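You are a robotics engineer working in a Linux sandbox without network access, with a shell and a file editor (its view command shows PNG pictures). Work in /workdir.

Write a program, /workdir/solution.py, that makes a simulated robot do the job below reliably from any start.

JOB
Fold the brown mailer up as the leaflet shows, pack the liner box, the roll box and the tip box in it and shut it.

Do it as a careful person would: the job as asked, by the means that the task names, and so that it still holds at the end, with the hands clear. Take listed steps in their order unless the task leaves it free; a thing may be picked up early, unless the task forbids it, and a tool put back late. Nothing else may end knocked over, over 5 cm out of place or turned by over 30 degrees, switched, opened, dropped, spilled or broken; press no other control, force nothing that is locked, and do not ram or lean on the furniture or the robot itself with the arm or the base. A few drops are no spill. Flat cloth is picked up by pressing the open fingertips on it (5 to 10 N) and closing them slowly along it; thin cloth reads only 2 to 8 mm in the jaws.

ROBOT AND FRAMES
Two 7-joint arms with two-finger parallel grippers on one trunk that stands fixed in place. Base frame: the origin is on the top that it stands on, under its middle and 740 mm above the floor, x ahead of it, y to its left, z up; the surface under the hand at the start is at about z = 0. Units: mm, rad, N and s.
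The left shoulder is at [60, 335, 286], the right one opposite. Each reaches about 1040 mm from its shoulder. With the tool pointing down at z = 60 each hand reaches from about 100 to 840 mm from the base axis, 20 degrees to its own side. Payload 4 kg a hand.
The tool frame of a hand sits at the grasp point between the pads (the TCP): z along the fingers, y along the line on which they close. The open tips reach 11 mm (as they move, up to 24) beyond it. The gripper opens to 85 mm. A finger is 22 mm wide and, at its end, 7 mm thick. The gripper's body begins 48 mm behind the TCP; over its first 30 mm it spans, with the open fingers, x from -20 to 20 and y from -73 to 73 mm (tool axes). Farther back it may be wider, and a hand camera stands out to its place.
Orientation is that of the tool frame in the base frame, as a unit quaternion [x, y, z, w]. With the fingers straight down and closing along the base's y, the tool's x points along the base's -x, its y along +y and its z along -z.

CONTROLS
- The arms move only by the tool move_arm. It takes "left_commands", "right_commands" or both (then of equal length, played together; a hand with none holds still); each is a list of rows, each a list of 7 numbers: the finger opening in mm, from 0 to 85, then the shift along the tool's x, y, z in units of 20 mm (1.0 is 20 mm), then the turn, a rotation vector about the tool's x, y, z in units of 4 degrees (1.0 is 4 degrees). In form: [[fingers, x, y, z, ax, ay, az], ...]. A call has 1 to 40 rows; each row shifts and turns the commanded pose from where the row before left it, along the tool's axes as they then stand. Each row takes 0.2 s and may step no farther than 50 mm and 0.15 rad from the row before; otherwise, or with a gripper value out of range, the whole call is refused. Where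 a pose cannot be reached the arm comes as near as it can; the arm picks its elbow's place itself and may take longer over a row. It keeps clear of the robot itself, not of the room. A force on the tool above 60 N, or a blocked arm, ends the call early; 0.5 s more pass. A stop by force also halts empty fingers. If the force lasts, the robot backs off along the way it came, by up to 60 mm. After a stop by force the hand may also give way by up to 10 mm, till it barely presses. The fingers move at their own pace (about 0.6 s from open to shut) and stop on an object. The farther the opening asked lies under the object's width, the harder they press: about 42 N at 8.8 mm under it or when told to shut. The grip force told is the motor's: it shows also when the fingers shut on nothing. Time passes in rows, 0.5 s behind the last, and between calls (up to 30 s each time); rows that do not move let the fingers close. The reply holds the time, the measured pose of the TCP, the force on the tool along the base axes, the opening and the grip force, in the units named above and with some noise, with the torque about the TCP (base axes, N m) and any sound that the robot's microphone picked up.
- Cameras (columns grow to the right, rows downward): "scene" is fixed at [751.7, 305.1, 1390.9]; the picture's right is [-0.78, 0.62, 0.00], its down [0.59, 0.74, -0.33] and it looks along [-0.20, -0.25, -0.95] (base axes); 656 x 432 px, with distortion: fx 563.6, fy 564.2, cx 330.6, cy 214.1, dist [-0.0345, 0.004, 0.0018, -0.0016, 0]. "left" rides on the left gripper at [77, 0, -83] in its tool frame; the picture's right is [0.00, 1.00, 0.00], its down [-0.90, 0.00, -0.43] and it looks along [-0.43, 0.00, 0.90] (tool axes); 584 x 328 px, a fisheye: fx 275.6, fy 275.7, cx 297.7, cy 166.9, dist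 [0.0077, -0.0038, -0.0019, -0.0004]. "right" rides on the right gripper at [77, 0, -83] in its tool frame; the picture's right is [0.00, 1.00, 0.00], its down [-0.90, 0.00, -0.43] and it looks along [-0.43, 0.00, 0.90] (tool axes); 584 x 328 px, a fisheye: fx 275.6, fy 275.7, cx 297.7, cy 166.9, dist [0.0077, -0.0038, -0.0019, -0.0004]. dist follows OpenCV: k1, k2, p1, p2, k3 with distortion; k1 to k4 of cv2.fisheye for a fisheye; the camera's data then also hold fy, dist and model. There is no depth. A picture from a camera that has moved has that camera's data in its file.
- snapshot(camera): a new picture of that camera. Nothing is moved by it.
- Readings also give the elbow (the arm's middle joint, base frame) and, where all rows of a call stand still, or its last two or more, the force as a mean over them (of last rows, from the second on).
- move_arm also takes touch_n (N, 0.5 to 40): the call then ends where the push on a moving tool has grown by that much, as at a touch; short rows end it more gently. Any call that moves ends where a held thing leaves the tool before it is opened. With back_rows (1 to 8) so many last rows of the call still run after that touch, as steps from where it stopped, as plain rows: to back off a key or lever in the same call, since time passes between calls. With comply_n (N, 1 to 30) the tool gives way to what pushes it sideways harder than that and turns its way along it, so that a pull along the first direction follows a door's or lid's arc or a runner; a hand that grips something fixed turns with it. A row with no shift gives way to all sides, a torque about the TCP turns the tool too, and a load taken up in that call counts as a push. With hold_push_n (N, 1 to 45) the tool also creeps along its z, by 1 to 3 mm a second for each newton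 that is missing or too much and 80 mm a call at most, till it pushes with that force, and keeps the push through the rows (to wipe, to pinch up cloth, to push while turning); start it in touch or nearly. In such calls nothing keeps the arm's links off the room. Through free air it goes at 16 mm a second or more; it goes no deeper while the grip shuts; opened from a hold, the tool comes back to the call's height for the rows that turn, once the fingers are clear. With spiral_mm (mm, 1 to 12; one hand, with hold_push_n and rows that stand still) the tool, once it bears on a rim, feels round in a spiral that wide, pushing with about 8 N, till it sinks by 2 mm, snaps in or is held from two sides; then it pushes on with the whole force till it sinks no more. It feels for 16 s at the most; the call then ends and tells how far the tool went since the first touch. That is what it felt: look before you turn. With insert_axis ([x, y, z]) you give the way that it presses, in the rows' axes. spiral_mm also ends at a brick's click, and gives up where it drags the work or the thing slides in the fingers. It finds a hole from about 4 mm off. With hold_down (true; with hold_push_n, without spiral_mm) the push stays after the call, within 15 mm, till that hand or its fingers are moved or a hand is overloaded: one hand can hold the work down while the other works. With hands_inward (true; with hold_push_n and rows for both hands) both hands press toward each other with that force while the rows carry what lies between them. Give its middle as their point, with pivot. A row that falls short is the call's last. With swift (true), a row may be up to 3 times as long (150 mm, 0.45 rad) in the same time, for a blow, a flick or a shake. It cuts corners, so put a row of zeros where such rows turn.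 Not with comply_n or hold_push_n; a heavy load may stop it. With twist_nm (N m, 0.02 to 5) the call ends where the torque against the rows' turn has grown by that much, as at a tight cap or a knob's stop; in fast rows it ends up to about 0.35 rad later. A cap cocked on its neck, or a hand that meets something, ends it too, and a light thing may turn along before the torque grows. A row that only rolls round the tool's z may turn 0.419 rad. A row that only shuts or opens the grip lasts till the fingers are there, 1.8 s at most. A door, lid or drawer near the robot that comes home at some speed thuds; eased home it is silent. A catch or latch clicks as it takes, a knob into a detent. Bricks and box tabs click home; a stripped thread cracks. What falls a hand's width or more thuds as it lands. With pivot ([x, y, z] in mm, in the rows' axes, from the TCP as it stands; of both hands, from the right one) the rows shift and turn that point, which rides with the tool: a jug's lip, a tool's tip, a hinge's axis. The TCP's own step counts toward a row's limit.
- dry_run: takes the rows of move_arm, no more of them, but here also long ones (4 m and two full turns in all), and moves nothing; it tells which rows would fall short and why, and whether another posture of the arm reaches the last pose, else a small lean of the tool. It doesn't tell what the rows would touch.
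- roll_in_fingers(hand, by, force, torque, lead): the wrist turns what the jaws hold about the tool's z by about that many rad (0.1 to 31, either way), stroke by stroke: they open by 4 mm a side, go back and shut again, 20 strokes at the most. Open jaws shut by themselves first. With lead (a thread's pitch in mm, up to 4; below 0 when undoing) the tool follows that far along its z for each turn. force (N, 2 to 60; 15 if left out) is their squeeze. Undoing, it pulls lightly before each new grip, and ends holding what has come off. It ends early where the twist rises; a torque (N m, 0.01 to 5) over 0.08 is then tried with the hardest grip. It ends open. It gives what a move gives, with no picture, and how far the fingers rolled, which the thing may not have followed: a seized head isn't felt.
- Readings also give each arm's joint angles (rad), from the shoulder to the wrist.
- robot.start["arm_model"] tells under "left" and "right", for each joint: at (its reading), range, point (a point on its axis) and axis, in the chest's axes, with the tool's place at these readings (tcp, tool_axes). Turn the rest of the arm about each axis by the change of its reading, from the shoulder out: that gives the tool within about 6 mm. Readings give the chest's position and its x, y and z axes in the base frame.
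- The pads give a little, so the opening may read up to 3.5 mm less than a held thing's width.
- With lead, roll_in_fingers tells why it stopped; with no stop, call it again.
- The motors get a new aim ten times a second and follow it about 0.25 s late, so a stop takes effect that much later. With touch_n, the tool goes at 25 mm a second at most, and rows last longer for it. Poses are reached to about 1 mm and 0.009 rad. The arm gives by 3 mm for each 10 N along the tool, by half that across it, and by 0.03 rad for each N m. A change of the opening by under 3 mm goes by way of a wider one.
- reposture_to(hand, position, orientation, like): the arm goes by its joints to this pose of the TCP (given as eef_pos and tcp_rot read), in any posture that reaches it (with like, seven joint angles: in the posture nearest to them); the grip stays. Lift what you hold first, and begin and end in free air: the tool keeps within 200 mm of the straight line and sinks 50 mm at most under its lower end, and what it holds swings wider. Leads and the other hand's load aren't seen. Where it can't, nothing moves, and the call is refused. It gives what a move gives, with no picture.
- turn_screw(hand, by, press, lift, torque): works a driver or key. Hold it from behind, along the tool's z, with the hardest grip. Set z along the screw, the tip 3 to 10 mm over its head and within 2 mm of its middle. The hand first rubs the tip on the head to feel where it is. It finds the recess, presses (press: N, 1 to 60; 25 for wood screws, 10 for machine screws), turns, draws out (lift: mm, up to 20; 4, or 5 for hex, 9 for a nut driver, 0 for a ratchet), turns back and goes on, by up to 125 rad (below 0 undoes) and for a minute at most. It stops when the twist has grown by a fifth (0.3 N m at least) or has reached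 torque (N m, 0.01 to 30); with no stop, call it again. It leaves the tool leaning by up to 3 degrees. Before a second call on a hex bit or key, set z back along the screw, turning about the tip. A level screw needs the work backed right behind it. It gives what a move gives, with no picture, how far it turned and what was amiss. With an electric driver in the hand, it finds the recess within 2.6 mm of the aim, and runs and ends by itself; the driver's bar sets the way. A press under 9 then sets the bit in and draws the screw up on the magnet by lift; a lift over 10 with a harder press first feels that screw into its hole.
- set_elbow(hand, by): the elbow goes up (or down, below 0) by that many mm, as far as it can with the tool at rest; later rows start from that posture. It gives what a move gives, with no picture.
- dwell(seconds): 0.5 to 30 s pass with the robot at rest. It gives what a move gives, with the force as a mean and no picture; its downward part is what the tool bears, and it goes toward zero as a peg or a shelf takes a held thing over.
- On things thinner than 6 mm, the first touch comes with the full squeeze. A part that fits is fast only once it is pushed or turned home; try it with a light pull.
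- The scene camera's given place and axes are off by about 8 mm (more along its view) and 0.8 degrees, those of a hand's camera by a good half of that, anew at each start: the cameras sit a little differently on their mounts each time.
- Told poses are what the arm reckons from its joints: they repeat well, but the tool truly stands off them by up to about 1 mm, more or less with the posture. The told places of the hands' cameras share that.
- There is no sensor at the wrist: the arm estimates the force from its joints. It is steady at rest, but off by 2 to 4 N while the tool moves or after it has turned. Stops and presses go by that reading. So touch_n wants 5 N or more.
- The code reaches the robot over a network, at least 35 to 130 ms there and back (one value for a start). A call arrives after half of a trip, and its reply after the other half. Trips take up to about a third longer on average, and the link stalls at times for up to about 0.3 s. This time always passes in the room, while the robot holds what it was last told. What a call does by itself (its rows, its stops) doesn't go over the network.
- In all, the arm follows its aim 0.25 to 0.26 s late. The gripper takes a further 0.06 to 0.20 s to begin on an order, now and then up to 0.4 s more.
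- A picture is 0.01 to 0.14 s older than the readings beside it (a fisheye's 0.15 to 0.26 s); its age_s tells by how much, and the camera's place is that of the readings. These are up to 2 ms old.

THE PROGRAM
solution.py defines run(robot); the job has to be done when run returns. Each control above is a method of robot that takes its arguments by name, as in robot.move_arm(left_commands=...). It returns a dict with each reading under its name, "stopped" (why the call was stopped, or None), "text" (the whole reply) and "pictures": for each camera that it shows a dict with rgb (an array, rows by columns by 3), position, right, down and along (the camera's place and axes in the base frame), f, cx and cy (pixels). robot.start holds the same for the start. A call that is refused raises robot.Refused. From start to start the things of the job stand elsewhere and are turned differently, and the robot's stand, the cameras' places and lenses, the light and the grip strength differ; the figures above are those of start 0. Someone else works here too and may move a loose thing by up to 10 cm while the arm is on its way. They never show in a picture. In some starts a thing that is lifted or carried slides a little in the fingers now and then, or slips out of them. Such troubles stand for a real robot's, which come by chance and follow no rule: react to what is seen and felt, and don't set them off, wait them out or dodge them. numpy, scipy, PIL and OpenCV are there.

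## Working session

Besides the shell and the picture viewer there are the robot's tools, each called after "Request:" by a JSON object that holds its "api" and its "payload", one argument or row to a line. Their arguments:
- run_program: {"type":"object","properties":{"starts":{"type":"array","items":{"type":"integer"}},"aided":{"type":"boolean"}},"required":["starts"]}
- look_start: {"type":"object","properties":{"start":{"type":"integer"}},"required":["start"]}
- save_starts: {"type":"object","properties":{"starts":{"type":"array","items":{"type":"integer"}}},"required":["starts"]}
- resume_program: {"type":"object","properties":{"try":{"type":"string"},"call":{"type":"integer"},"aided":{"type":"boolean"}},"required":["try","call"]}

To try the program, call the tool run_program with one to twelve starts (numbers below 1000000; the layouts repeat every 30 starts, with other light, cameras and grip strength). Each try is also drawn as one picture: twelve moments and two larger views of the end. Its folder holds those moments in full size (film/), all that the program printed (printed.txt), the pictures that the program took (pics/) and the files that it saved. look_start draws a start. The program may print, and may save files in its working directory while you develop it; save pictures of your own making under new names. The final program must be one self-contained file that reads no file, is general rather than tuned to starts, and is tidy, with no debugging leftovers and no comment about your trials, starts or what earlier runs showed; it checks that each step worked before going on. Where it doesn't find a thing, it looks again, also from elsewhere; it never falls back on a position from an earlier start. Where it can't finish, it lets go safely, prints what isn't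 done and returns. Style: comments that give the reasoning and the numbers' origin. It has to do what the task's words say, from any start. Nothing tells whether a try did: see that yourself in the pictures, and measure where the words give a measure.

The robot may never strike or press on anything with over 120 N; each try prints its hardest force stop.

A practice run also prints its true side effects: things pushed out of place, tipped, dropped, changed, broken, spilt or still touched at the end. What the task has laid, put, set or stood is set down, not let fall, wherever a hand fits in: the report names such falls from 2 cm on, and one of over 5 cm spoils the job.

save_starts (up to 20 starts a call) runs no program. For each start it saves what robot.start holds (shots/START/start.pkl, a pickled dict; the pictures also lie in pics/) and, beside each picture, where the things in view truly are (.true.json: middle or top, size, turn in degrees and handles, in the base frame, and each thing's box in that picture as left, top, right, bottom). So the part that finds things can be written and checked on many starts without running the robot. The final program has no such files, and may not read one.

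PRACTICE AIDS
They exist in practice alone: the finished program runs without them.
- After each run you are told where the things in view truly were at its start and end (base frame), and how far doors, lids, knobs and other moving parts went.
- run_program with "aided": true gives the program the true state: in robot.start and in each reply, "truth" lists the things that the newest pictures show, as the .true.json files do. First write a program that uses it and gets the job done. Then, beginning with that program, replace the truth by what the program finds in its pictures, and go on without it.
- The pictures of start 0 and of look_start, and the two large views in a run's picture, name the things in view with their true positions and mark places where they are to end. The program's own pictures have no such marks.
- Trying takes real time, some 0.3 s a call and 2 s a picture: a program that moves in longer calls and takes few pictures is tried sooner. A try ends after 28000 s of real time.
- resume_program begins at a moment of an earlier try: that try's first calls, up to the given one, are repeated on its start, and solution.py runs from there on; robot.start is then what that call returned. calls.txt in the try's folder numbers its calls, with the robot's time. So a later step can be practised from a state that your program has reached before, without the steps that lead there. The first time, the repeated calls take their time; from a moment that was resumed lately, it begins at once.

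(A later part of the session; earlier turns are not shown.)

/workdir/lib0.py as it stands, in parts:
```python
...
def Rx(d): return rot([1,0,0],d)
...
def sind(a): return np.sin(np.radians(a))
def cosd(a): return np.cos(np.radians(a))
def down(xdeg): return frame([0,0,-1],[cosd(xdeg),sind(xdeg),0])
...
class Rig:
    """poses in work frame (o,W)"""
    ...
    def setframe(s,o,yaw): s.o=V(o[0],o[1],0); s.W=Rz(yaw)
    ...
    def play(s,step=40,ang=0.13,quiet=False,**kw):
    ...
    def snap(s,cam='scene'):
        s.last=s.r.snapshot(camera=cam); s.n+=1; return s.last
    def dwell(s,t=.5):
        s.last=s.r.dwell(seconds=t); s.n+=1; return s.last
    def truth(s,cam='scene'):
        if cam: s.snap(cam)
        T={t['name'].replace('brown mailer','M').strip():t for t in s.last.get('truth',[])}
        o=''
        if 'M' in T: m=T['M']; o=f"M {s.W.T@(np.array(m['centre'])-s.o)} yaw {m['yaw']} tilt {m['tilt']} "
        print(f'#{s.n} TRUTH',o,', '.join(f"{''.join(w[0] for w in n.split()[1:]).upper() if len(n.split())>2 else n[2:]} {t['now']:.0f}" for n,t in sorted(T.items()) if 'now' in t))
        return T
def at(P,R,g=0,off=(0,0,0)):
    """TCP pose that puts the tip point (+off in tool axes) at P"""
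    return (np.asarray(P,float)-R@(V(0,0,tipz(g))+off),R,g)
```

Request:
{"api": "run_program", "payload": {
  "starts": [0],
  "aided": true
}}

```text
start 0: the program ran to its end; ended at 42 s after 42 calls; force stops 0; side effects: parcel is still touched; picture: runs/005_start0/film.png
truly, at the start (base frame, mm): brown mailer middle [446.0, -82.0, 2.0], turned 127.0 degrees; liner box middle [195.0, 149.0, 8.0], turned 158.0 degrees; brown mailer inside top [443.0, -85.0, 3.0], turned 127.0 degrees; roll box middle [295.0, 279.0, 8.0], turned 147.0 degrees; tip box middle [786.0, -224.0, 8.0], turned -128.0 degrees; brown mailer left back ear middle [445.0, -235.0, 2.0], turned to 0.0 degrees (shut 90.0, open 0.0); brown mailer left wall top middle [551.0, -220.0, 2.0], turned to 0.0 degrees (shut 90.0, open 0.0); brown mailer left outer wall middle [527.0, -189.0, 2.0], turned to -0.0 degrees (shut 90.0, open 0.0); brown mailer left inner wall middle [574.0, -250.0, 2.0], turned to 0.0 degrees (shut 90.0, open 0.0); brown mailer right front ear middle [446.0, 71.0, 2.0], turned to -0.0 degrees (shut 90.0, open 0.0); brown mailer left lid wing middle [366.0, -286.0, 2.0], turned to 0.0 degrees (shut 90.0, open 0.0); brown mailer right wall top middle [341.0, 55.0, 2.0], turned to 0.0 degrees (shut 90.0, open 0.0); brown mailer right inner wall middle [318.0, 85.0, 2.0], turned to 0.0 degrees (shut 90.0, open 0.0); brown mailer right outer wall middle [365.0, 24.0, 2.0], turned to -0.0 degrees (shut 90.0, open 0.0); leaflet middle [616.0, -482.0, 133.0], turned 163.0 degrees; brown mailer back wall middle [371.0, -140.0, 2.0], turned to -0.0 degrees (shut 90.0, open 0.0)
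truly, at the end (base frame, mm): brown mailer middle [445.0, -83.0, 2.0], turned 127.0 degrees; liner box middle [195.0, 149.0, 8.0], turned 158.0 degrees; brown mailer inside top [442.0, -86.0, 3.0], turned 127.0 degrees; roll box middle [295.0, 279.0, 8.0], turned 147.0 degrees; tip box middle [786.0, -224.0, 8.0], turned -128.0 degrees; brown mailer right outer wall middle [365.0, 24.0, 2.0], turned to 0.0 degrees (shut 90.0, open 0.0); brown mailer front wall middle [520.0, -27.0, 2.0], turned to 1.0 degrees (shut 90.0, open 0.0); brown mailer right back ear middle [298.0, -42.0, 2.0], turned to 0.0 degrees (shut 90.0, open 0.0); brown mailer right wall top middle [342.0, 55.0, 2.0], turned to -0.0 degrees (shut 90.0, open 0.0); brown mailer back wall middle [369.0, -140.0, 2.0], turned to 0.0 degrees (shut 90.0, open 0.0); brown mailer right front ear middle [447.0, 70.0, 2.0], turned to 0.0 degrees (shut 90.0, open 0.0); brown mailer left front ear middle [592.0, -125.0, 2.0], turned to -0.0 degrees (shut 90.0, open 0.0); brown mailer right inner wall middle [319.0, 86.0, 2.0], turned to -0.0 degrees (shut 90.0, open 0.0); brown mailer left outer wall middle [525.0, -191.0, 2.0], turned to -0.0 degrees (shut 90.0, open 0.0); brown mailer left wall top middle [549.0, -222.0, 2.0], turned to 0.0 degrees (shut 90.0, open 0.0); brown mailer right lid wing middle [227.0, -105.0, 2.0], turned to 0.0 degrees (shut 90.0, open 0.0)
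truly, parts that move: brown mailer left back ear turns from 90 (shut) to 0 (open) degrees: 0 at the start, 0 to 0 on the way, 0 at the end; brown mailer left wall top turns from 90 (shut) to 0 (open) degrees: 0 at the start, 0 to 0 on the way, 0 at the end; brown mailer left outer wall turns from 90 (shut) to 0 (open) degrees: -0 at the start, -0 to -0 on the way, -0 at the end; brown mailer left inner wall turns from 90 (shut) to 0 (open) degrees: 0 at the start, 0 to 0 on the way, 0 at the end; brown mailer right front ear turns from 90 (shut) to 0 (open) degrees: -0 at the start, -0 to -0 on the way, 0 at the end; brown mailer left lid wing turns from 90 (shut) to 0 (open) degrees: 0 at the start, 0 to 0 on the way, 0 at the end; brown mailer right wall top turns from 90 (shut) to 0 (open) degrees: 0 at the start, 0 to 0 on the way, -0 at the end; brown mailer right inner wall turns from 90 (shut) to 0 (open) degrees: 0 at the start, 0 to 0 on the way, -0 at the end
 [ 0.2 -0.5  0.5] rot [-0.  -0.1  0. ] F [ 0.3 -0.3 -2.5] gap 0.0 32.3 
#22 r cmd [ -40.  -139.    24.7] err [-0.2 -0.9  0.6] rot [-0.  -0.1  0. ] F [ 0.2 -1.  -1.9] gap 0.0 32.0 
#23 r cmd [ -40.  -138.9   28.3] err [-0.1 -0.5 -0.4] rot [0. 0. 0.] F [-0.9 -1.5 -2.7] gap 0.0 32.1 
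#24 TRUTH M [-0.2  1.4  2. ] yaw 127.0 tilt 0  BW 0, FW 2, LFE -0, LOW 0, lid -0, RBE 0, RFE 0, RIW -0, RLW 0, ROW 0, RWT -0
#25 r cmd [ -40.  -138.6   31.9] err [ 0.  -0.1  0.1] rot [ 0.1 -0.   0. ] F [ 0.1  0.4 -2.3] gap 0.0 33.9 
#26 TRUTH M [-0.2  1.4  2. ] yaw 127.0 tilt 0  BW 0, FW 1, LFE -0, LOW 0, lid -0, RBE 0, RFE 0, RIW -0, RLW 0, ROW 0, RWT -0
#27 r cmd [ -40.  -138.    36.7] err [-0.1  0.2  0. ] rot [ 0.1 -0.   0. ] F [ 0.4  0.3 -1.6] gap 0.0 33.8 
#28 TRUTH M [-0.2  1.4  2. ] yaw 127.0 tilt 0  BW 0, FW 1, LFE -0, LOW 0, lid -0, RBE 0, RFE 0, RIW -0, RLW 0, ROW 0, RWT -0
#29 r cmd [ -40.  -136.6   42.6] err [-0.3  0.   0. ] rot [ 0.1 -0.   0. ] F [ 1.5  1.2 -1.7] gap 0.0 33.5 
#30 TRUTH M [-0.2  1.4  2. ] yaw 127.0 tilt 0  BW 0, FW 1, LFE -0, LOW 0, lid -0, RBE 0, RFE 0, RIW -0, RLW 0, ROW 0, RWT -0
#31 r cmd [ -40.  -134.8   48.3] err [ 0.4 -0.2  0.1] rot [ 0.1 -0.   0. ] F [-0.2  0.4 -1.1] gap 0.0 33.6 
#32 TRUTH M [-0.2  1.4  2. ] yaw 127.0 tilt 0  BW 0, FW 1, LFE -0, LOW 0, lid -0, RBE 0, RFE 0, RIW -0, RLW 0, ROW 0, RWT -0
#33 r cmd [ -40.  -129.8   59.2] err [ 0.4 -0.1  0.2] rot [ 0.1 -0.   0. ] F [-2.   1.4 -0.7] gap 0.0 33.4 
#34 TRUTH M [-0.2  1.4  2. ] yaw 127.0 tilt 0  BW 0, FW 1, LFE -0, LOW -0, lid -0, RBE 0, RFE 0, RIW -0, RLW 0, ROW 0, RWT -0
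#35 r cmd [ -40.  -118.8   73.5] err [-0.  -0.4  0.5] rot [ 0.1 -0.   0. ] F [ 0.9  0.4 -2.5] gap 0.0 33.6 
#36 TRUTH M [-0.2  1.4  2. ] yaw 127.0 tilt 0  BW 0, FW 1, LFE -0, LOW -0, lid -0, RBE 0, RFE 0, RIW -0, RLW 0, ROW 0, RWT -0
#37 r cmd [ -40.  -104.5   84.5] err [ 0.2 -0.4  0.5] rot [ 0.1 -0.   0. ] F [-1.   0.7 -3. ] gap 0.0 33.7 
#38 TRUTH M [-0.2  1.4  2. ] yaw 127.0 tilt 0  BW 0, FW 1, LFE -0, LOW -0, LWT 0, RBE 0, RFE 0, RIW -0, RLW 0, ROW 0, RWT -0
#39 r cmd [-40.  -87.9  91.3] err [-0.1  0.4  0.1] rot [ 0.1 -0.   0. ] F [ 0.6  1.1 -2.3] gap 0.0 33.9 
#40 TRUTH M [-0.2  1.4  2. ] yaw 127.0 tilt 0  BW 0, FW 1, LFE -0, LOW -0, LWT 0, RBE 0, RFE 0, RIW -0, RLW 0, ROW 0, RWT -0
#41 r cmd [-40.  -70.   93.7] err [ 0.2  0.3 -0.2] rot [ 0.1 -0.   0. ] F [ 1.   0.6 -0.9] gap 0.0 33.6 
#42 TRUTH M [-0.2  1.4  2. ] yaw 127.0 tilt 0  BW 0, FW 1, LFE -0, LOW -0, LWT 0, RBE 0, RFE 0, RIW -0, RLW 0, ROW 0, RWT -0
```

```bash
cd /workdir; head -30 runs/005_start0/printed.txt; cat > mont.py <<'E'
import sys,glob,cv2,numpy as np
# mont.py run cam [first last] [crop x0 y0 x1 y1] 
run=sorted(glob.glob('runs/*'))[-1] if sys.argv[1]=='-' else glob.glob('runs/'+sys.argv[1]+'*')[0]
f=sorted(glob.glob(f'{run}/pics/*{sys.argv[2]}.png')); a=[int(x) for x in sys.argv[3:]]
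f=f[a[0]:(a[1] or None)] if a else f
o=[]
for x in f:
    im=cv2.imread(x)
    if len(a)>2: im=im[a[3]:a[5],a[2]:a[4]]
    w=440 if len(f)>4 else 640
    im=cv2.resize(im,(w,int(w*im.shape[0]/im.shape[1])),interpolation=cv2.INTER_CUBIC)
    im=cv2.resize(im,(w,o[0].shape[0])) if o else im
    im=np.clip(im*1.3,0,255).astype(np.uint8)
    cv2.putText(im,x.split('/')[-1][:-4],(2,14),0,.5,(0,255,255),1); o.append(im)
k=3 if len(f)>4 else min(2,len(f))
while len(o)%k: o.append(o[0]*0)
cv2.imwrite('v/a.png',np.vstack([np.hstack(o[i:i+k]) for i in range(0,len(o),k)]))
E
python3 mont.py - scene 1 4 220 100 480 290
```

```text
#1 l cmd [ 60.   10.  174.2] err [-0.   0.3  0. ] rot [ 0.1 -0.1 -0.1] F [-1.  -0.9  0.9] gap 0.0 30.4 
#1 r cmd [ -40.  -145.   174.2] err [ 0.8 -0.3 -0.3] rot [ 0.4 -0.1  0.3] F [ 0.5  1.3 -2.2] gap 0.0 33.1 
#2 l cmd [70.2 10.  36.9] err [-0.2 -0.4  0.7] rot [ 0.3  0.2 -0. ] F [ 0.9 -0.1  0. ] gap 0.0 30.1 
#2 r cmd [ -40.  -145.    34.2] err [ 0.2 -0.4 -0.3] rot [ 0.1 -0.   0. ] F [ 0.3  0.8 -0.5] gap 0.0 33.9 
#2 TRUTH M [0. 0. 2.] yaw 127.0 tilt 0  BW -0, FW 0, LFE -0, LOW -0, lid -0, RBE 0, RFE -0, RIW 0, RLW 0, ROW -0, RWT 0
#3 r cmd [ -40.  -145.    30.2] err [-0.  -0.3  0.2] rot [ 0.1 -0.   0. ] F [-0.   1.4 -0.9] gap 0.0 33.2 
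#4 r cmd [ -40.  -145.    28.2] err [ 0.2 -0.  -0.1] rot [ 0.1 -0.   0. ] F [-0.5  1.1 -0.3] gap 0.0 33.7 
#5 r cmd [ -40.  -145.    26.2] err [-0.  -0.1  0.1] rot [ 0.1 -0.   0. ] F [ 0.6  2.2 -0.7] gap 0.0 33.7 
#6 r cmd [ -40.  -145.    25.2] err [ 0.  -0.2  0. ] rot [ 0.1 -0.   0. ] F [ 0.3  0.9 -0.8] gap 0.0 33.5 
#7 r cmd [ -40.  -145.    24.2] err [-0.1 -0.3  0.1] rot [ 0.1 -0.   0. ] F [-0.6  0.5 -0.4] gap 0.0 34.2 
#8 r cmd [ -40.  -145.    23.2] err [-0.  -0.3  1. ] rot [ 0.1 -0.   0. ] F [-0.3  1.4  1.6] gap 0.0 34.1 
#9 r cmd [ -40.  -145.    22.2] err [-0.  -0.3  2. ] rot [-0.  -0.1  0. ] F [-0.3  2.1  3.4] gap 0.0 33.1 
#10 r cmd [ -40.  -145.    29.2] err [ 0.1  0.2 -0.1] rot [ 0.1 -0.   0. ] F [-0.3 -0.5 -1.6] gap 0.0 33.8 
#11 l cmd [70.2 10.  31.9] err [-0.1 -0.6  0.3] rot [0.1 0.1 0. ] F [ 0.1 -1.1  1.2] gap 0.0 29.9 
#12 l cmd [70.2 10.  29.9] err [-0.1 -0.4  0.3] rot [0.1 0.1 0. ] F [-0.8 -0.6  0.9] gap 0.0 30.3 
#13 l cmd [70.2 10.  27.9] err [-0.4 -0.7  1.2] rot [0.1 0.1 0. ] F [-0.7 -1.2  3.3] gap 0.0 31.7 
#14 l cmd [70.2 10.  25.9] err [-0.4 -0.7  3. ] rot [ 0.1  0.2 -0. ] F [ 0.9 -1.   7.8] gap 0.0 31.9 
#15 l cmd [70.2 10.  24.9] err [-0.4 -0.6  3.9] rot [ 0.1  0.2 -0. ] F [ 1.3 -1.  10.2] gap 0.0 31.7 
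#16 TRUTH M [0. 0. 2.] yaw 127.0 tilt 0  BW 0, FW 0, LFE -0, LOW -0, lid -0, RBE 0, RFE 0, RIW -0, RLW 0, ROW 0, RWT -0
#17 r cmd [ -40.  -145.    24.7] err [-0.3 -0.6  0.2] rot [ 0.1 -0.   0. ] F [ 1.1  1.6 -2.6] gap 0.0 33.6 
#18 r cmd [ -40.  -144.    24.7] err [ 0.7 -0.3  0.4] rot [ 0.1 -0.   0. ] F [ 0.4  1.  -3.1] gap 0.0 33.4 
#19 r cmd [ -40.  -142.    24.7] err [ 0.2 -0.4  0.5] rot [ 0.1 -0.   0. ] F [ 0.6  1.2 -2.9] gap 0.0 33.6 
#20 r cmd [ -40.  -141.    24.7] err [-0.4 -0.5  0.4] rot [ 0.1 -0.   0. ] F [ 0.2  1.  -3.1] gap 0.0 34.0 
#21 r cmd [ -40.  -140.    24.7] err [ 0.2 -0.5  0.5] rot [-0.  -0.1  0. ] F [ 0.3 -0.3 -2.5] gap 0.0 32.3 
#22 r cmd [ -40.  -139.    24.7] err [-0.2 -0.9  0.6] rot [-0.  -0.1  0. ] F [ 0.2 -1.  -1.9] gap 0.0 32.0 
#23 r cmd [ -40.  -138.9   28.3] err [-0.1 -0.5 -0.4] rot [0. 0. 0.] F [-0.9 -1.5 -2.7] gap 0.0 32.1 
#24 TRUTH M [-0.2  1.4  2. ] yaw 127.0 tilt 0  BW 0, FW 2, LFE -0, LOW 0, lid -0, RBE 0, RFE 0, RIW -0, RLW 0, ROW 0, RWT -0
#25 r cmd [ -40.  -138.6   31.9] err [ 0.  -0.1  0.1] rot [ 0.1 -0.   0. ] F [ 0.1  0.4 -2.3] gap 0.0 33.9 
#26 TRUTH M [-0.2  1.4  2. ] yaw 127.0 tilt 0  BW 0, FW 1, LFE -0, LOW 0, lid -0, RBE 0, RFE 0, RIW -0, RLW 0, ROW 0, RWT -0
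#27 r cmd [ -40.  -138.    36.7] err [-0.1  0.2  0. ] rot [ 0.1 -0.   0. ] F [ 0.4  0.3 -1.6] gap 0.0 33.8 
```

View /workdir/v/a.png

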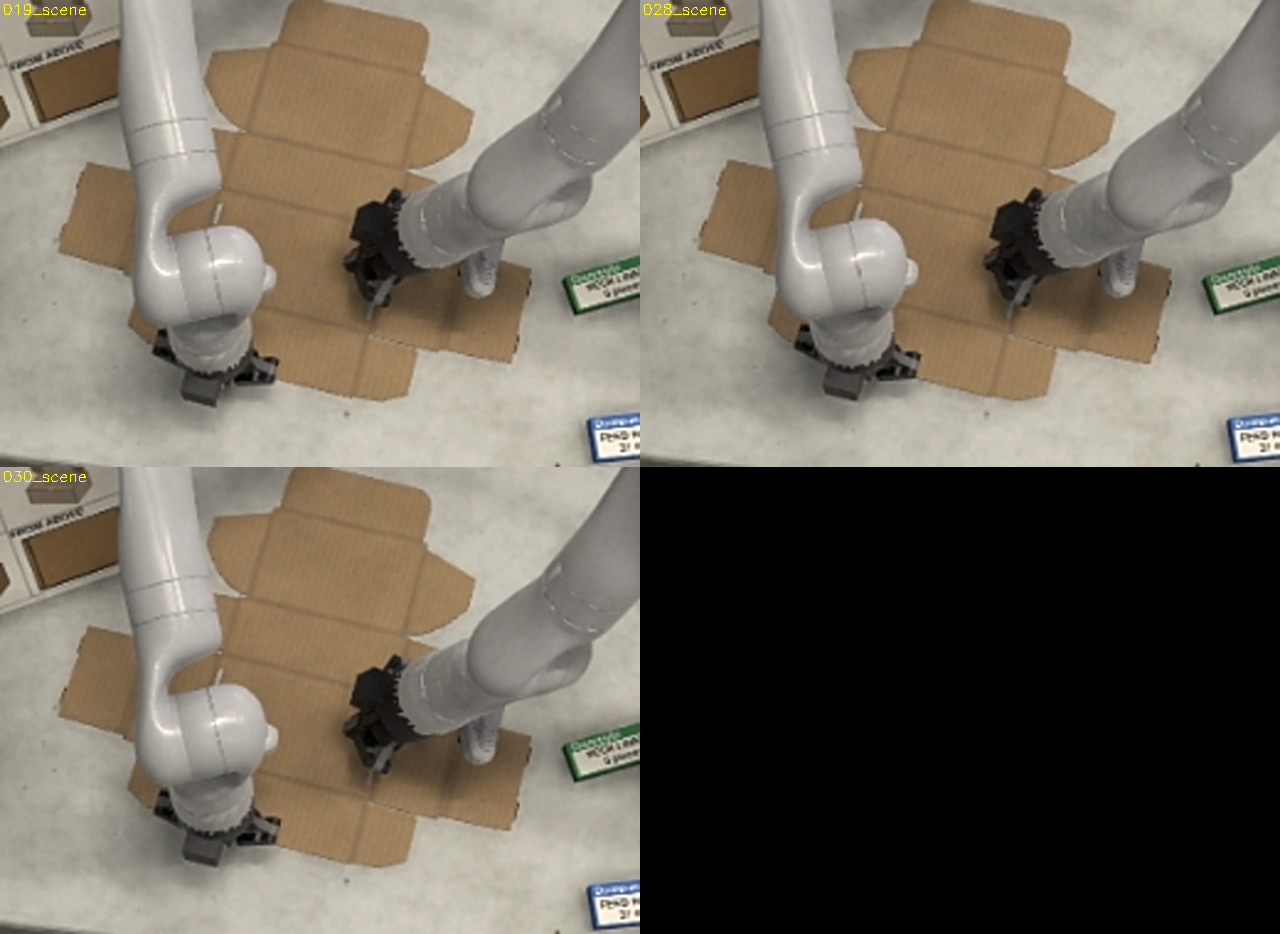

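```bash
cd /workdir; cat > solution.py <<'E'
exec(open('/workdir/lib0.py').read())
def run(robot):
    g=Rig(robot); g.setframe((446,-82),127.3)
    RL=down(90); RR=down(90)
    RLt=Rx(-20)@RL
    g.play(left=[at((30,60,200),RLt,80)],right=[at((-150,-145,200),RR)])
    g.play(left=[at((30,40,25),RLt,80)],right=[at((30,-145,100),RR),at((30,-145,10),RR)])
    g.play(left=[at((30,40,0),RLt,80)]*3,step=5)
    g.play(right=[at((30,-145,0.5),RR)]*3)
    for y in (-132,-131,-130,-129,-128):
        g.play(right=[at((30,y,0.5),RR,0,(11,0,0))]*3); g.truth(None)
    for a in (2,4,6,10,15,20,25,30,37,45,52,60,70,80,90):
        g.play(right=[at((30,-59-69*cosd(a),0.5+69*sind(a)),RR,0,(11,0,0))]*3,step=5)
        g.truth(None)
    g.snap()
E
```

```text
(no output)
```

Request:
{"api": "run_program", "payload": {
  "starts": [0],
  "aided": true
}}

```text
start 0: the program ran to its end; ended at 34 s after 25 calls; force stops 0; side effects: parcel is still touched; picture: runs/006_start0/film.png
truly, at the start (base frame, mm): brown mailer middle [446.0, -82.0, 2.0], turned 127.0 degrees; liner box middle [195.0, 149.0, 8.0], turned 158.0 degrees; brown mailer inside top [443.0, -85.0, 3.0], turned 127.0 degrees; roll box middle [295.0, 279.0, 8.0], turned 147.0 degrees; tip box middle [786.0, -224.0, 8.0], turned -128.0 degrees; brown mailer left back ear middle [445.0, -235.0, 2.0], turned to 0.0 degrees (shut 90.0, open 0.0); brown mailer left wall top middle [551.0, -220.0, 2.0], turned to 0.0 degrees (shut 90.0, open 0.0); brown mailer left outer wall middle [527.0, -189.0, 2.0], turned to -0.0 degrees (shut 90.0, open 0.0); brown mailer left inner wall middle [574.0, -250.0, 2.0], turned to 0.0 degrees (shut 90.0, open 0.0); brown mailer right front ear middle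 [446.0, 71.0, 2.0], turned to -0.0 degrees (shut 90.0, open 0.0); brown mailer left lid wing middle [366.0, -286.0, 2.0], turned to 0.0 degrees (shut 90.0, open 0.0); brown mailer right wall top middle [341.0, 55.0, 2.0], turned to 0.0 degrees (shut 90.0, open 0.0); brown mailer right inner wall middle [318.0, 85.0, 2.0], turned to 0.0 degrees (shut 90.0, open 0.0); brown mailer right outer wall middle [365.0, 24.0, 2.0], turned to -0.0 degrees (shut 90.0, open 0.0); leaflet middle [616.0, -482.0, 133.0], turned 163.0 degrees; brown mailer back wall middle [371.0, -140.0, 2.0], turned to -0.0 degrees (shut 90.0, open 0.0)
truly, at the end (base frame, mm): brown mailer middle [444.0, -86.0, 2.0], turned 127.0 degrees; liner box middle [195.0, 149.0, 8.0], turned 158.0 degrees; brown mailer inside top [441.0, -88.0, 3.0], turned 127.0 degrees; roll box middle [295.0, 279.0, 8.0], turned 147.0 degrees; tip box middle [786.0, -224.0, 8.0], turned -128.0 degrees; brown mailer back wall middle [368.0, -143.0, 2.0], turned to 0.0 degrees (shut 90.0, open 0.0); brown mailer front wall middle [518.0, -29.0, 9.0], turned to 11.5 degrees (shut 90.0, open 0.0); brown mailer right back ear middle [296.0, -45.0, 2.0], turned to 0.1 degrees (shut 90.0, open 0.0); brown mailer right outer wall middle [363.0, 21.0, 2.0], turned to 0.1 degrees (shut 90.0, open 0.0); brown mailer right front ear middle [444.0, 67.0, 8.0], turned to -0.0 degrees (shut 90.0, open 0.0); brown mailer lid middle [294.0, -199.0, 2.0], turned to 0.0 degrees (shut 90.0, open 0.0); brown mailer right wall top middle [339.0, 52.0, 2.0], turned to -0.0 degrees (shut 90.0, open 0.0); brown mailer left back ear middle [443.0, -239.0, 2.0], turned to 0.0 degrees (shut 90.0, open 0.0); brown mailer right lid wing middle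 [226.0, -108.0, 2.0], turned to 0.1 degrees (shut 90.0, open 0.0); brown mailer left outer wall middle [525.0, -193.0, 2.0], turned to 0.1 degrees (shut 90.0, open 0.0); brown mailer left front ear middle [591.0, -127.0, 8.0], turned to -0.1 degrees (shut 90.0, open 0.0)
truly, parts that move: brown mailer left back ear turns from 90 (shut) to 0 (open) degrees: 0 at the start, 0 to 0 on the way, 0 at the end; brown mailer left wall top turns from 90 (shut) to 0 (open) degrees: 0 at the start, 0 to 0 on the way, 0 at the end; brown mailer left outer wall turns from 90 (shut) to 0 (open) degrees: -0 at the start, -0 to 0.8 on the way, 0.1 at the end; brown mailer left inner wall turns from 90 (shut) to 0 (open) degrees: 0 at the start, 0 to 0 on the way, 0 at the end; brown mailer right front ear turns from 90 (shut) to 0 (open) degrees: -0 at the start, -0 to -0 on the way, -0 at the end; brown mailer left lid wing turns from 90 (shut) to 0 (open) degrees: 0 at the start, 0 to 0 on the way, 0 at the end; brown mailer right wall top turns from 90 (shut) to 0 (open) degrees: 0 at the start, 0 to 0 on the way, -0 at the end; brown mailer right inner wall turns from 90 (shut) to 0 (open) degrees: 0 at the start, 0 to 0 on the way, 0 at the end
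   42.6] err [-0.5 -2.1  0.5] rot [-0.2  0.1 -0.2] F [ 1.2 -4.  -2.4] gap 0.0 32.0 
#14 TRUTH M [-0.2  1.4  6. ] yaw 127.0 tilt 4  BW 4, FW 4, LBE 0, LFE -0, LOW 0, lid -0, RBE 0, RFE 0, RLW 0, ROW 0, RWT -0
#15 r cmd [  30.  -134.8   48.3] err [-0.5 -3.2  0.5] rot [-0.4  0.1 -0.3] F [ 0.7 -4.4 -3.3] gap 0.0 31.5 
#15 TRUTH M [-0.2  1.4  7. ] yaw 127.0 tilt 5  BW 5, FW 6, LBE 0, LFE -0, LOW 0, lid -0, RBE 0, RFE 0, RLW 0, ROW 1, RWT -0
#16 r cmd [  30.  -132.5   53.9] err [-0.8 -3.6  1.8] rot [-0.6  0.1 -0.3] F [ 0.4 -8.1 -2.1] gap 0.0 32.1 
#16 TRUTH M [-1.  2.  8.] yaw 127.0 tilt 7  BW 7, FW 7, LBE 0, LFE -0, LOW 0, lid -0, RBE 0, RFE 0, RLW 0, ROW 1, RWT -0
#17 r cmd [  30.  -129.8   59.2] err [-1.  -4.2  2.2] rot [-0.7  0.1 -0.3] F [-0.8 -9.5 -2.3] gap 0.0 32.1 
#17 TRUTH M [-1.2  3.4 10. ] yaw 127.0 tilt 8  BW 8, FW 9, LBE 0, LFE -0, LOW 0, lid 0, RBE 0, RFE 0, RLW 0, ROW 1, RWT -0
#18 r cmd [  30.  -125.1   66.2] err [-1.1 -5.6  3.1] rot [-0.9  0.1 -0.4] F [ 0.4 -9.6 -0.9] gap 0.0 31.8 
#18 TRUTH M [-1.4  4.8 11. ] yaw 127.0 tilt 9  BW 9, FW 12, LBE 0, LFE -0, LOW 1, lid 0, RBE 0, RFE 0, RLW 0, ROW 1, RWT -0
#19 r cmd [  30.  -118.8   73.5] err [-0.7 -5.2  3.4] rot [-0.8  0.1 -0.3] F [ 0.6 -9.8  0.7] gap 0.0 31.6 
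#19 TRUTH M [-1.6  6.2  9. ] yaw 127.0 tilt 7  BW 7, FW 24, LBE 0, LFE -0, LOW 1, lid 0, RBE 0, RFE -0, RLW 0, ROW 2, RWT -0
#20 r cmd [  30.  -112.5   79.1] err [0.4 0.3 0.1] rot [ 0.3  0.  -0.1] F [ 0.3  0.6 -1.2] gap 0.0 33.6 
#20 TRUTH M [-2.  4.  2.] yaw 127.0 tilt 0  BW 0, FW 12, LBE 0, LFE -0, LOW 0, lid 0, RBE 0, RFE -0, RLW 0, ROW 0, RWT -0
#21 r cmd [  30.  -104.5   84.5] err [-0.1  0.   0.1] rot [ 0.1 -0.  -0.2] F [ 0.6  0.2 -2.3] gap 0.0 33.5 
#21 TRUTH M [-2.  4.  2.] yaw 127.0 tilt 0  BW 0, FW 12, LBE 0, LFE -0, LOW 0, lid 0, RBE 0, RFE -0, RLW 0, ROW 0, RWT -0
#22 r cmd [ 30.  -93.6  89.5] err [ 0.4 -0.1  0.4] rot [ 0.3  0.  -0.1] F [ 0.7  1.5 -2.2] gap 0.0 33.7 
#22 TRUTH M [-2.  4.  2.] yaw 127.0 tilt 0  BW 0, FW 12, LBE 0, LFE -0, LOW 0, lid 0, RBE 0, RFE -0, RLW 0, ROW 0, RWT -0
#23 r cmd [ 30.  -82.   92.7] err [0.5 0.3 0.4] rot [ 0.3  0.  -0.1] F [ 0.2  0.6 -0.3] gap 0.0 33.8 
#23 TRUTH M [-2.  4.  2.] yaw 127.0 tilt 0  BW 0, FW 12, LBE 0, LFE -0, LOW 0, lid 0, RBE 0, RFE -0, RLW 0, ROW 0, RWT -0
#24 r cmd [ 30.  -70.   93.7] err [-0.   0.1  0. ] rot [ 0.1 -0.  -0.2] F [-0.6 -0.3 -0.6] gap 0.0 33.5 
#24 TRUTH M [-2.  4.  2.] yaw 127.0 tilt 0  BW 0, FW 12, LBE 0, LFE -0, LOW 0, lid 0, RBE 0, RFE -0, RLW 0, ROW 0, RWT -0
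```

```bash
cd /workdir; cat >> lib0.py <<'E'
_log=open('log.txt','w')
def print(*a):
    _log.write(' '.join(str(x) for x in a)+'\n'); _log.flush()
E
cat > solution.py <<'E'
exec(open('/workdir/lib0.py').read())
def run(robot):
    g=Rig(robot); g.setframe((446,-82),127.3)
    RL=down(90); RR=down(90)
    RLt=Rx(-45)@RL
    g.play(left=[at((30,60,200),RLt,80)],right=[at((-150,-145,200),RR)])
    g.play(left=[at((30,-45,25),RLt,80,(-11,0,0))],right=[at((30,-185,100),RR),at((30,-145,10),Rx(15)@RR)])
    g.play(left=[at((30,-45,-1),RLt,80,(-11,0,0))]*3,step=5)
    def arc(a,r=69.5): return at((30,-59-r*cosd(a),2+r*sind(a)),Rx(min(10+a*2,40,100-a))@RR,0,(11,0,0))
    g.play(right=[at((30,-140,2.2),Rx(5)@RR,0,(11,0,0))]*3)
    for y in (-131,-128):
        g.play(right=[at((30,y,2.2),Rx(5)@RR,0,(11,0,0))]*3); g.truth(None)
    for a in (2,4,6,10,15,20):
        g.play(right=[at((30,-59-69*cosd(a),2+69*sind(a)),Rx(5+a)@RR,0,(11,0,0))]*3,step=5)
        g.truth(None)
    def arc(a,r=55): return at((30,-59-r*cosd(a),2+r*sind(a)),Rx(max(10,min(30,70-a)))@RR,0,(11,0,0))
    g.play(right=[arc(20,62),arc(20)],step=5); g.truth(None)
    a0=20
    for a in (45,70,90,105,120):
        g.play(right=[arc(b) for b in np.linspace(a0,a,10)]); g.truth(None)
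        g.play(right=[arc(b) for b in np.linspace(a,max(20,a-55),10)]); g.truth(None); a0=max(20,a-55)
    for i in range(3): g.dwell(20); g.truth(None)
    g.snap()
E
```

```text
(no output)
```

Request:
{"api": "run_program", "payload": {
  "starts": [0],
  "aided": true
}}

```text
start 0: the program ran to its end; ended at 110 s after 27 calls; force stops 0; side effects: parcel is still touched; picture: runs/007_start0/film.png
truly, at the start (base frame, mm): brown mailer middle [446.0, -82.0, 2.0], turned 127.0 degrees; liner box middle [195.0, 149.0, 8.0], turned 158.0 degrees; brown mailer inside top [443.0, -85.0, 3.0], turned 127.0 degrees; roll box middle [295.0, 279.0, 8.0], turned 147.0 degrees; tip box middle [786.0, -224.0, 8.0], turned -128.0 degrees; brown mailer left back ear middle [445.0, -235.0, 2.0], turned to 0.0 degrees (shut 90.0, open 0.0); brown mailer left wall top middle [551.0, -220.0, 2.0], turned to 0.0 degrees (shut 90.0, open 0.0); brown mailer left outer wall middle [527.0, -189.0, 2.0], turned to -0.0 degrees (shut 90.0, open 0.0); brown mailer left inner wall middle [574.0, -250.0, 2.0], turned to 0.0 degrees (shut 90.0, open 0.0); brown mailer right front ear middle [446.0, 71.0, 2.0], turned to -0.0 degrees (shut 90.0, open 0.0); brown mailer left lid wing middle [366.0, -286.0, 2.0], turned to 0.0 degrees (shut 90.0, open 0.0); brown mailer right wall top middle [341.0, 55.0, 2.0], turned to 0.0 degrees (shut 90.0, open 0.0); brown mailer right inner wall middle [318.0, 85.0, 2.0], turned to 0.0 degrees (shut 90.0, open 0.0); brown mailer right outer wall middle [365.0, 24.0, 2.0], turned to -0.0 degrees (shut 90.0, open 0.0); leaflet middle [616.0, -482.0, 133.0], turned 163.0 degrees; brown mailer back wall middle [371.0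, -140.0, 2.0], turned to -0.0 degrees (shut 90.0, open 0.0)
truly, at the end (base frame, mm): brown mailer middle [447.0, -83.0, 2.0], turned 127.0 degrees; liner box middle [195.0, 149.0, 8.0], turned 158.0 degrees; brown mailer inside top [443.0, -86.0, 3.0], turned 127.0 degrees; roll box middle [295.0, 279.0, 8.0], turned 147.0 degrees; tip box middle [786.0, -224.0, 8.0], turned -128.0 degrees; brown mailer front wall middle [522.0, -27.0, 2.0], turned to 0.4 degrees (shut 90.0, open 0.0); brown mailer right outer wall middle [366.0, 24.0, 2.0], turned to 0.1 degrees (shut 90.0, open 0.0); brown mailer right front ear middle [448.0, 70.0, 2.0], turned to 0.0 degrees (shut 90.0, open 0.0); brown mailer back wall middle [371.0, -140.0, 2.0], turned to -0.0 degrees (shut 90.0, open 0.0); brown mailer right wall top middle [343.0, 55.0, 2.0], turned to -0.0 degrees (shut 90.0, open 0.0); brown mailer right back ear middle [299.0, -42.0, 2.0], turned to 0.0 degrees (shut 90.0, open 0.0); brown mailer left front ear middle [594.0, -124.0, 2.0], turned to -0.0 degrees (shut 90.0, open 0.0); brown mailer left outer wall middle [527.0, -190.0, 2.0], turned to 0.0 degrees (shut 90.0, open 0.0); brown mailer right inner wall middle [320.0, 85.0, 2.0], turned to -0.0 degrees (shut 90.0, open 0.0); brown mailer left back ear middle [445.0, -236.0, 2.0], turned to -0.0 degrees (shut 90.0, open 0.0); brown mailer left wall top middle [551.0, -221.0, 2.0], turned to -0.0 degrees (shut 90.0, open 0.0)
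truly, parts that move: brown mailer left back ear turns from 90 (shut) to 0 (open) degrees: 0 at the start, 0 to 0 on the way, -0 at the end; brown mailer left wall top turns from 90 (shut) to 0 (open) degrees: 0 at the start, 0 to 0 on the way, -0 at the end; brown mailer left outer wall turns from 90 (shut) to 0 (open) degrees: -0 at the start, -0 to -0 on the way, 0 at the end; brown mailer left inner wall turns from 90 (shut) to 0 (open) degrees: 0 at the start, 0 to 0 on the way, 0 at the end; brown mailer right front ear turns from 90 (shut) to 0 (open) degrees: -0 at the start, -0 to -0 on the way, 0 at the end; brown mailer left lid wing turns from 90 (shut) to 0 (open) degrees: 0 at the start, 0 to 0 on the way, 0 at the end; brown mailer right wall top turns from 90 (shut) to 0 (open) degrees: 0 at the start, 0 to 0 on the way, -0 at the end; brown mailer right inner wall turns from 90 (shut) to 0 (open) degrees: 0 at the start, 0 to 0 on the way, -0 at the end
```

```bash
cd /workdir; cat > lg <<'E'
#!/bin/bash
cat $(ls -d /workdir/runs/* | tail -1)/log.txt | sed -E 's/ +/ /g; s/\[ /[/g; s/,? [A-Za-z]+ -?0(,|$)/\1/g; s/,? [A-Za-z]+ -?0(,|$)/\1/g; s/,? [A-Za-z]+ -?0(,|$)/\1/g; s/,,+/,/g'
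E
chmod +x lg; ./lg
```

```text
#1 l cmd [30. 68.8 208.8] err [-0.5 -0.1 0.5] rot [0.2 -0.1 0.1] F [0.3 0.6 -0.6] gap 80.6 0.0 
#1 r cmd [-150. -145. 224.2] err [0. 0.4 -0.4] rot [0.1 -0.1 -0.1] F [-0.3 1.3 -1.2] gap 0.0 33.1 
#2 l cmd [30. -28.4 26.1] err [-0.1 -0.2 0. ] rot [0.3 -0. 0.1] F [1.8 -0.3 -1.4] gap 80.6 0.1 
#2 r cmd [30. -151.3 33.4] err [0.3 0.8 -0.9] rot [-0. 0.2 -0.1] F [0.7 2.5 -1.2] gap 0.0 33.6 
#3 l cmd [30. -28.4 0.1] err [-1.4 -1.4 17.6] rot [-0.3 -0.4 0.7] F [9. 1.2 33. ] gap 84.0 14.5 
#4 r cmd [30. -153.1 25.3] err [-0.2 -0.2 -0.2] rot [-0.1 -0.2 0.1] F [1.3 0.7 -0.1] gap 0.0 33.7 
#5 r cmd [30. -144.1 25.3] err [-0.5 0.4 0.5] rot [0. -0.2 -0.1] F [-0.8 -0.1 -1.1] gap 0.0 33.6 
#5 TRUTH M [0. 0. 2.] yaw 127.0,
#6 r cmd [30. -141.1 25.3] err [-0.2 -1.5 -0. ] rot [-0.2 -0.2 0. ] F [-1.1 -2.2 -1. ] gap 0.0 31.5 
#6 TRUTH M [-0.8 0.6 2. ] yaw 127.0,
#7 r cmd [30. -141.8 27.1] err [-0.2 -1.4 0.1] rot [-0.3 -0.1 -0.1] F [0.5 -3.4 -1.9] gap 0.0 31.9 
#7 TRUTH M [-0.8 0.6 2. ] yaw 127.0, FW 2,
#8 r cmd [30. -142.5 29. ] err [-0.4 -1.4 -0.4] rot [-0.3 -0.1 -0.1] F [0.6 -3.5 -2.3] gap 0.0 31.8 
#8 TRUTH M [-0.8 0.6 2. ] yaw 127.0, FW 3,
#9 r cmd [30. -143. 30.9] err [-0.4 -0.2 -0.4] rot [-0.3 -0.1 -0.2] F [0.2 0.9 -1.4] gap 0.0 33.4 
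#9 TRUTH M [-0.8 0.6 2. ] yaw 127.0,
#10 r cmd [30. -143.8 34.5] err [-0.3 0.4 -0.6] rot [-0.1 -0. -0.3] F [-0.5 1. -0.7] gap 0.0 33.3 
#10 TRUTH M [-0.8 0.6 2. ] yaw 127.0,
 TEXT ['the right upper arm leant on something, up to 17 N']
#11 r cmd [30. -144.3 38.8] err [-2.3 -0.1 1. ] rot [-0.2 -0. 0. ] F [-0.7 -0.4 -0.9] gap 0.0 33.3 
#11 TRUTH M [-0.8 0.6 2. ] yaw 127.0,
 TEXT ['right hand out of reach, approached as far as the arm can: row 1 (row 1: the arm would meet the other arm; short by 3.0 mm and 0.07 rad)', 'the right upper arm leant on something, up to 41 N', 'hardest press of base, trunk or arm so far: 41 N']
#12 r cmd [30. -144. 42.9] err [-4.4 -1.8 2.2] rot [-4.4 0.1 -0.2] F [0.3 -1.2 -0.6] gap 0.0 33.7 
#12 TRUTH M [-0.8 0.6 2. ] yaw 127.0,
 TEXT ['right hand out of reach, approached as far as the arm can: row 1 (row 1: the arm would meet the other arm; short by 3.0 mm and 0.052 rad)', 'the right upper arm leant on something, up to 38 N', 'hardest press of base, trunk or arm so far: 41 N']
#13 r cmd [30. -132.3 36.3] err [-4.4 -13.5 8.8] rot [-9.4 0.2 -0.2] F [1. -1.2 -0.7] gap 0.0 33.3 
#13 TRUTH M [-0.8 0.6 2. ] yaw 127.0,
 TEXT ['the right upper arm leant on something, up to 38 N', 'hardest press of base, trunk or arm so far: 41 N']
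#14 r cmd [30. -118.1 58.2] err [0.3 -8.5 0.8] rot [-8.9 -0.1 0.3] F [-0.8 0.8 -2.5] gap 0.0 34.0 
#14 TRUTH M [-0.8 0.6 2. ] yaw 127.0,
 TEXT ['the right upper arm leant on something, up to 36 N', 'hardest press of base, trunk or arm so far: 41 N']
#15 r cmd [30. -132.3 36.3] err [-2.9 -13.5 9.1] rot [-9.4 0.1 -0. ] F [-0.4 0.8 -2. ] gap 0.0 34.0 
#15 TRUTH M [-0.8 0.6 2. ] yaw 127.0,
 TEXT ['the right upper arm leant on something, up to 36 N', 'hardest press of base, trunk or arm so far: 41 N']
#16 r cmd [30. -92.8 75.6] err [-0.1 -6.2 -2.9] rot [-9.1 0.2 0.1] F [1.5 0.8 -0.9] gap 0.0 33.6 
#16 TRUTH M [-0.8 0.6 2. ] yaw 127.0,
 TEXT ['the right upper arm leant on something, up to 41 N', 'hardest press of base, trunk or arm so far: 41 N']
#17 r cmd [30. -132.3 36.3] err [-3.4 -13.9 9.7] rot [-9.3 0.2 -0.2] F [0.1 0.1 -1.5] gap 0.0 33.7 
#17 TRUTH M [-0.8 0.6 2. ] yaw 127.0,
 TEXT ['the right upper arm leant on something, up to 38 N', 'hardest press of base, trunk or arm so far: 41 N']
#18 r cmd [30. -74. 78.9] err [0.2 -5.4 -5.5] rot [-8.8 0.1 0. ] F [0. 1.4 -0.9] gap 0.0 33.6 
#18 TRUTH M [-0.8 0.6 2. ] yaw 127.0,
 TEXT ['hardest press of base, trunk or arm so far: 41 N']
#19 r cmd [30. -125.7 49. ] err [0.9 -9.1 2.4] rot [-8.6 -0.2 0. ] F [-0.4 2.2 -1.7] gap 0.0 34.3 
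#19 TRUTH M [-0.8 0.6 2. ] yaw 127.0,
 TEXT ['hardest press of base, trunk or arm so far: 41 N']
#20 r cmd [30. -59.8 77. ] err [0.1 -5.6 -8.8] rot [-8.8 0.1 0.2] F [-0.1 0.8 -2.3] gap 0.0 33.5 
#20 TRUTH M [-0.8 0.6 2. ] yaw 127.0,
 TEXT ['hardest press of base, trunk or arm so far: 41 N']
#21 r cmd [30. -113. 63.1] err [-0.6 -7.6 0.7] rot [-8.8 0.1 0.1] F [1. 1.3 -2. ] gap 0.0 33.4 
#21 TRUTH M [-0.8 0.6 2. ] yaw 127.0,
 TEXT ['hardest press of base, trunk or arm so far: 41 N']
#22 r cmd [30. -46.5 71.6] err [-0.3 -7.6 -9.2] rot [-8.8 0.1 0. ] F [-0.9 0.7 -0.4] gap 0.0 33.5 
#22 TRUTH M [-0.8 0.6 2. ] yaw 127.0,
 TEXT ['hardest press of base, trunk or arm so far: 41 N']
#23 r cmd [30. -97.3 73.8] err [-0.5 -6.3 -2.1] rot [-8.8 0.1 0. ] F [-0.2 1.1 -2.5] gap 0.0 34.1 
#23 TRUTH M [-0.8 0.6 2. ] yaw 127.0,
#24 TRUTH M [-0.8 0.6 2. ] yaw 127.0,
#25 TRUTH M [-0.8 0.6 2. ] yaw 127.0,
#26 TRUTH M [-1.4 -0.2 2. ] yaw 127.0,
```

```bash
cd /workdir; cat >> lib0.py <<'E'
def frame_from_truth(g):
    T={t['name']:t for t in g.last['truth']}; m=T['brown mailer']
    g.setframe(m['centre'][:2],m['yaw']); g.yaw=m['yaw']
E
cat > solution.py <<'E'
exec(open('/workdir/lib0.py').read())
def run(robot):
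    g=Rig(robot); frame_from_truth(g)
    RH=Rx(-45)@down(-90); RL=down(90)
    g.play(right=[at((30,100,250),RH,80)],left=[at((30,-200,250),RL)])
    g.play(right=[at((30,-40,25),RH,80,(-11,0,0))],left=[at((30,-145,10),RL)])
    g.play(right=[at((30,-40,-2),RH,80,(-11,0,0))]*3,step=5)
    g.play(left=[at((30,-140,.5),RL,0,(11,0,0))]*3)
    for y in (-131,-128):
        g.play(left=[at((30,y,.5),RL,0,(11,0,0))]*3); g.truth(None)
    for a in (2,4,6,10,15,20):
        g.play(left=[at((30,-59-69*cosd(a),0.5+68*sind(a)),Rx(a*.7)@RL,0,(11,0,0))]*3,step=5)
        g.truth(None)
    def arc(a,r=55): return at((30,-59-r*cosd(a),r*sind(a)),Rx(30)@RL,0,(11,0,0))
    g.play(left=[arc(19,68),arc(20)],step=5); g.truth(None)
    a0=20
    for a in (45,70,90,105,120):
        g.play(left=[arc(b) for b in np.linspace(a0,a,10)],quiet=True); g.truth(None)
        g.play(left=[arc(b) for b in np.linspace(a,max(20,a-55),10)],quiet=True); g.truth(None); a0=max(20,a-55)
    for i in range(3): g.dwell(20); g.truth(None)
    g.snap()
E
```

```text
(no output)
```

Request:
{"api": "run_program", "payload": {
  "starts": [16],
  "aided": true
}}

```text
start 16: the program ran to its end; ended at 108 s after 27 calls; force stops 0; side effects: parcel is still touched; picture: runs/008_start16/film.png
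truly, at the start (base frame, mm): brown mailer middle [433.0, -4.0, 2.0], turned 167.0 degrees; liner box middle [147.0, 247.0, 8.0], turned 6.0 degrees; brown mailer inside top [432.0, -8.0, 3.0], turned 167.0 degrees; roll box middle [136.0, 10.0, 8.0], turned -66.0 degrees; tip box middle [685.0, -275.0, 8.0], turned -131.0 degrees; brown mailer lid middle [392.0, -187.0, 2.0], turned to -0.0 degrees (shut 90.0, open 0.0); brown mailer left lid wing middle [502.0, -212.0, 2.0], turned to 0.0 degrees (shut 90.0, open 0.0); brown mailer back wall middle [412.0, -96.0, 2.0], turned to -0.0 degrees (shut 90.0, open 0.0); brown mailer front wall middle [454.0, 88.0, 2.0], turned to 0.0 degrees (shut 90.0, open 0.0); brown mailer tuck flap middle [372.0, -274.0, 2.0], turned to -0.0 degrees (shut 90.0, open 0.0); brown mailer left back ear middle [531.0, -122.0, 2.0], turned to 0.0 degrees (shut 90.0, open 0.0); brown mailer left front ear middle [572.0, 60.0, 2.0], turned to -0.0 degrees (shut 90.0, open 0.0); brown mailer right lid wing middle [281.0, -162.0, 2.0], turned to 0.0 degrees (shut 90.0, open 0.0); brown mailer right front ear middle [336.0, 114.0, 2.0], turned to -0.0 degrees (shut 90.0, open 0.0); brown mailer right back ear middle [294.0, -68.0, 2.0], turned to 0.0 degrees (shut 90.0, open 0.0); brown mailer left outer wall middle [564.0, -34.0, 2.0], turned to -0.0 degrees (shut 90.0, open 0.0)
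truly, at the end (base frame, mm): brown mailer middle [434.0, -4.0, 2.0], turned 167.0 degrees; liner box middle [147.0, 247.0, 8.0], turned 6.0 degrees; brown mailer inside top [433.0, -8.0, 3.0], turned 167.0 degrees; roll box middle [136.0, 10.0, 8.0], turned -66.0 degrees; tip box middle [685.0, -275.0, 8.0], turned -131.0 degrees; brown mailer front wall middle [454.0, 88.0, 2.0], turned to 0.0 degrees (shut 90.0, open 0.0); brown mailer right front ear middle [336.0, 114.0, 2.0], turned to 0.0 degrees (shut 90.0, open 0.0); brown mailer right outer wall middle [303.0, 26.0, 2.0], turned to 0.0 degrees (shut 90.0, open 0.0); brown mailer back wall middle [413.0, -96.0, 2.0], turned to -0.0 degrees (shut 90.0, open 0.0); brown mailer right wall top middle [265.0, 35.0, 2.0], turned to -0.0 degrees (shut 90.0, open 0.0); brown mailer left front ear middle [573.0, 60.0, 2.0], turned to 0.0 degrees (shut 90.0, open 0.0); brown mailer right back ear middle [295.0, -68.0, 2.0], turned to 0.0 degrees (shut 90.0, open 0.0); brown mailer left outer wall middle [564.0, -34.0, 2.0], turned to 0.0 degrees (shut 90.0, open 0.0); brown mailer right inner wall middle [228.0, 43.0, 2.0], turned to -0.0 degrees (shut 90.0, open 0.0); brown mailer left back ear middle [531.0, -122.0, 2.0], turned to 0.0 degrees (shut 90.0, open 0.0); brown mailer left wall top middle [602.0, -42.0, 2.0], turned to -0.0 degrees (shut 90.0, open 0.0)
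truly, parts that move: brown mailer lid turns from 90 (shut) to 0 (open) degrees: -0 at the start, -0 to -0 on the way, -0 at the end; brown mailer left lid wing turns from 90 (shut) to 0 (open) degrees: 0 at the start, 0 to 0 on the way, 0 at the end; brown mailer back wall turns from 90 (shut) to 0 (open) degrees: -0 at the start, -0 to -0 on the way, -0 at the end; brown mailer front wall turns from 90 (shut) to 0 (open) degrees: 0 at the start, 0 to 5.3 on the way, 0 at the end; brown mailer tuck flap turns from 90 (shut) to 0 (open) degrees: -0 at the start, -0 to -0 on the way, -0 at the end; brown mailer left back ear turns from 90 (shut) to 0 (open) degrees: 0 at the start, 0 to 0 on the way, 0 at the end; brown mailer left front ear turns from 90 (shut) to 0 (open) degrees: -0 at the start, -0 to -0 on the way, 0 at the end; brown mailer right lid wing turns from 90 (shut) to 0 (open) degrees: 0 at the start, 0 to 0 on the way, 0 at the end
```

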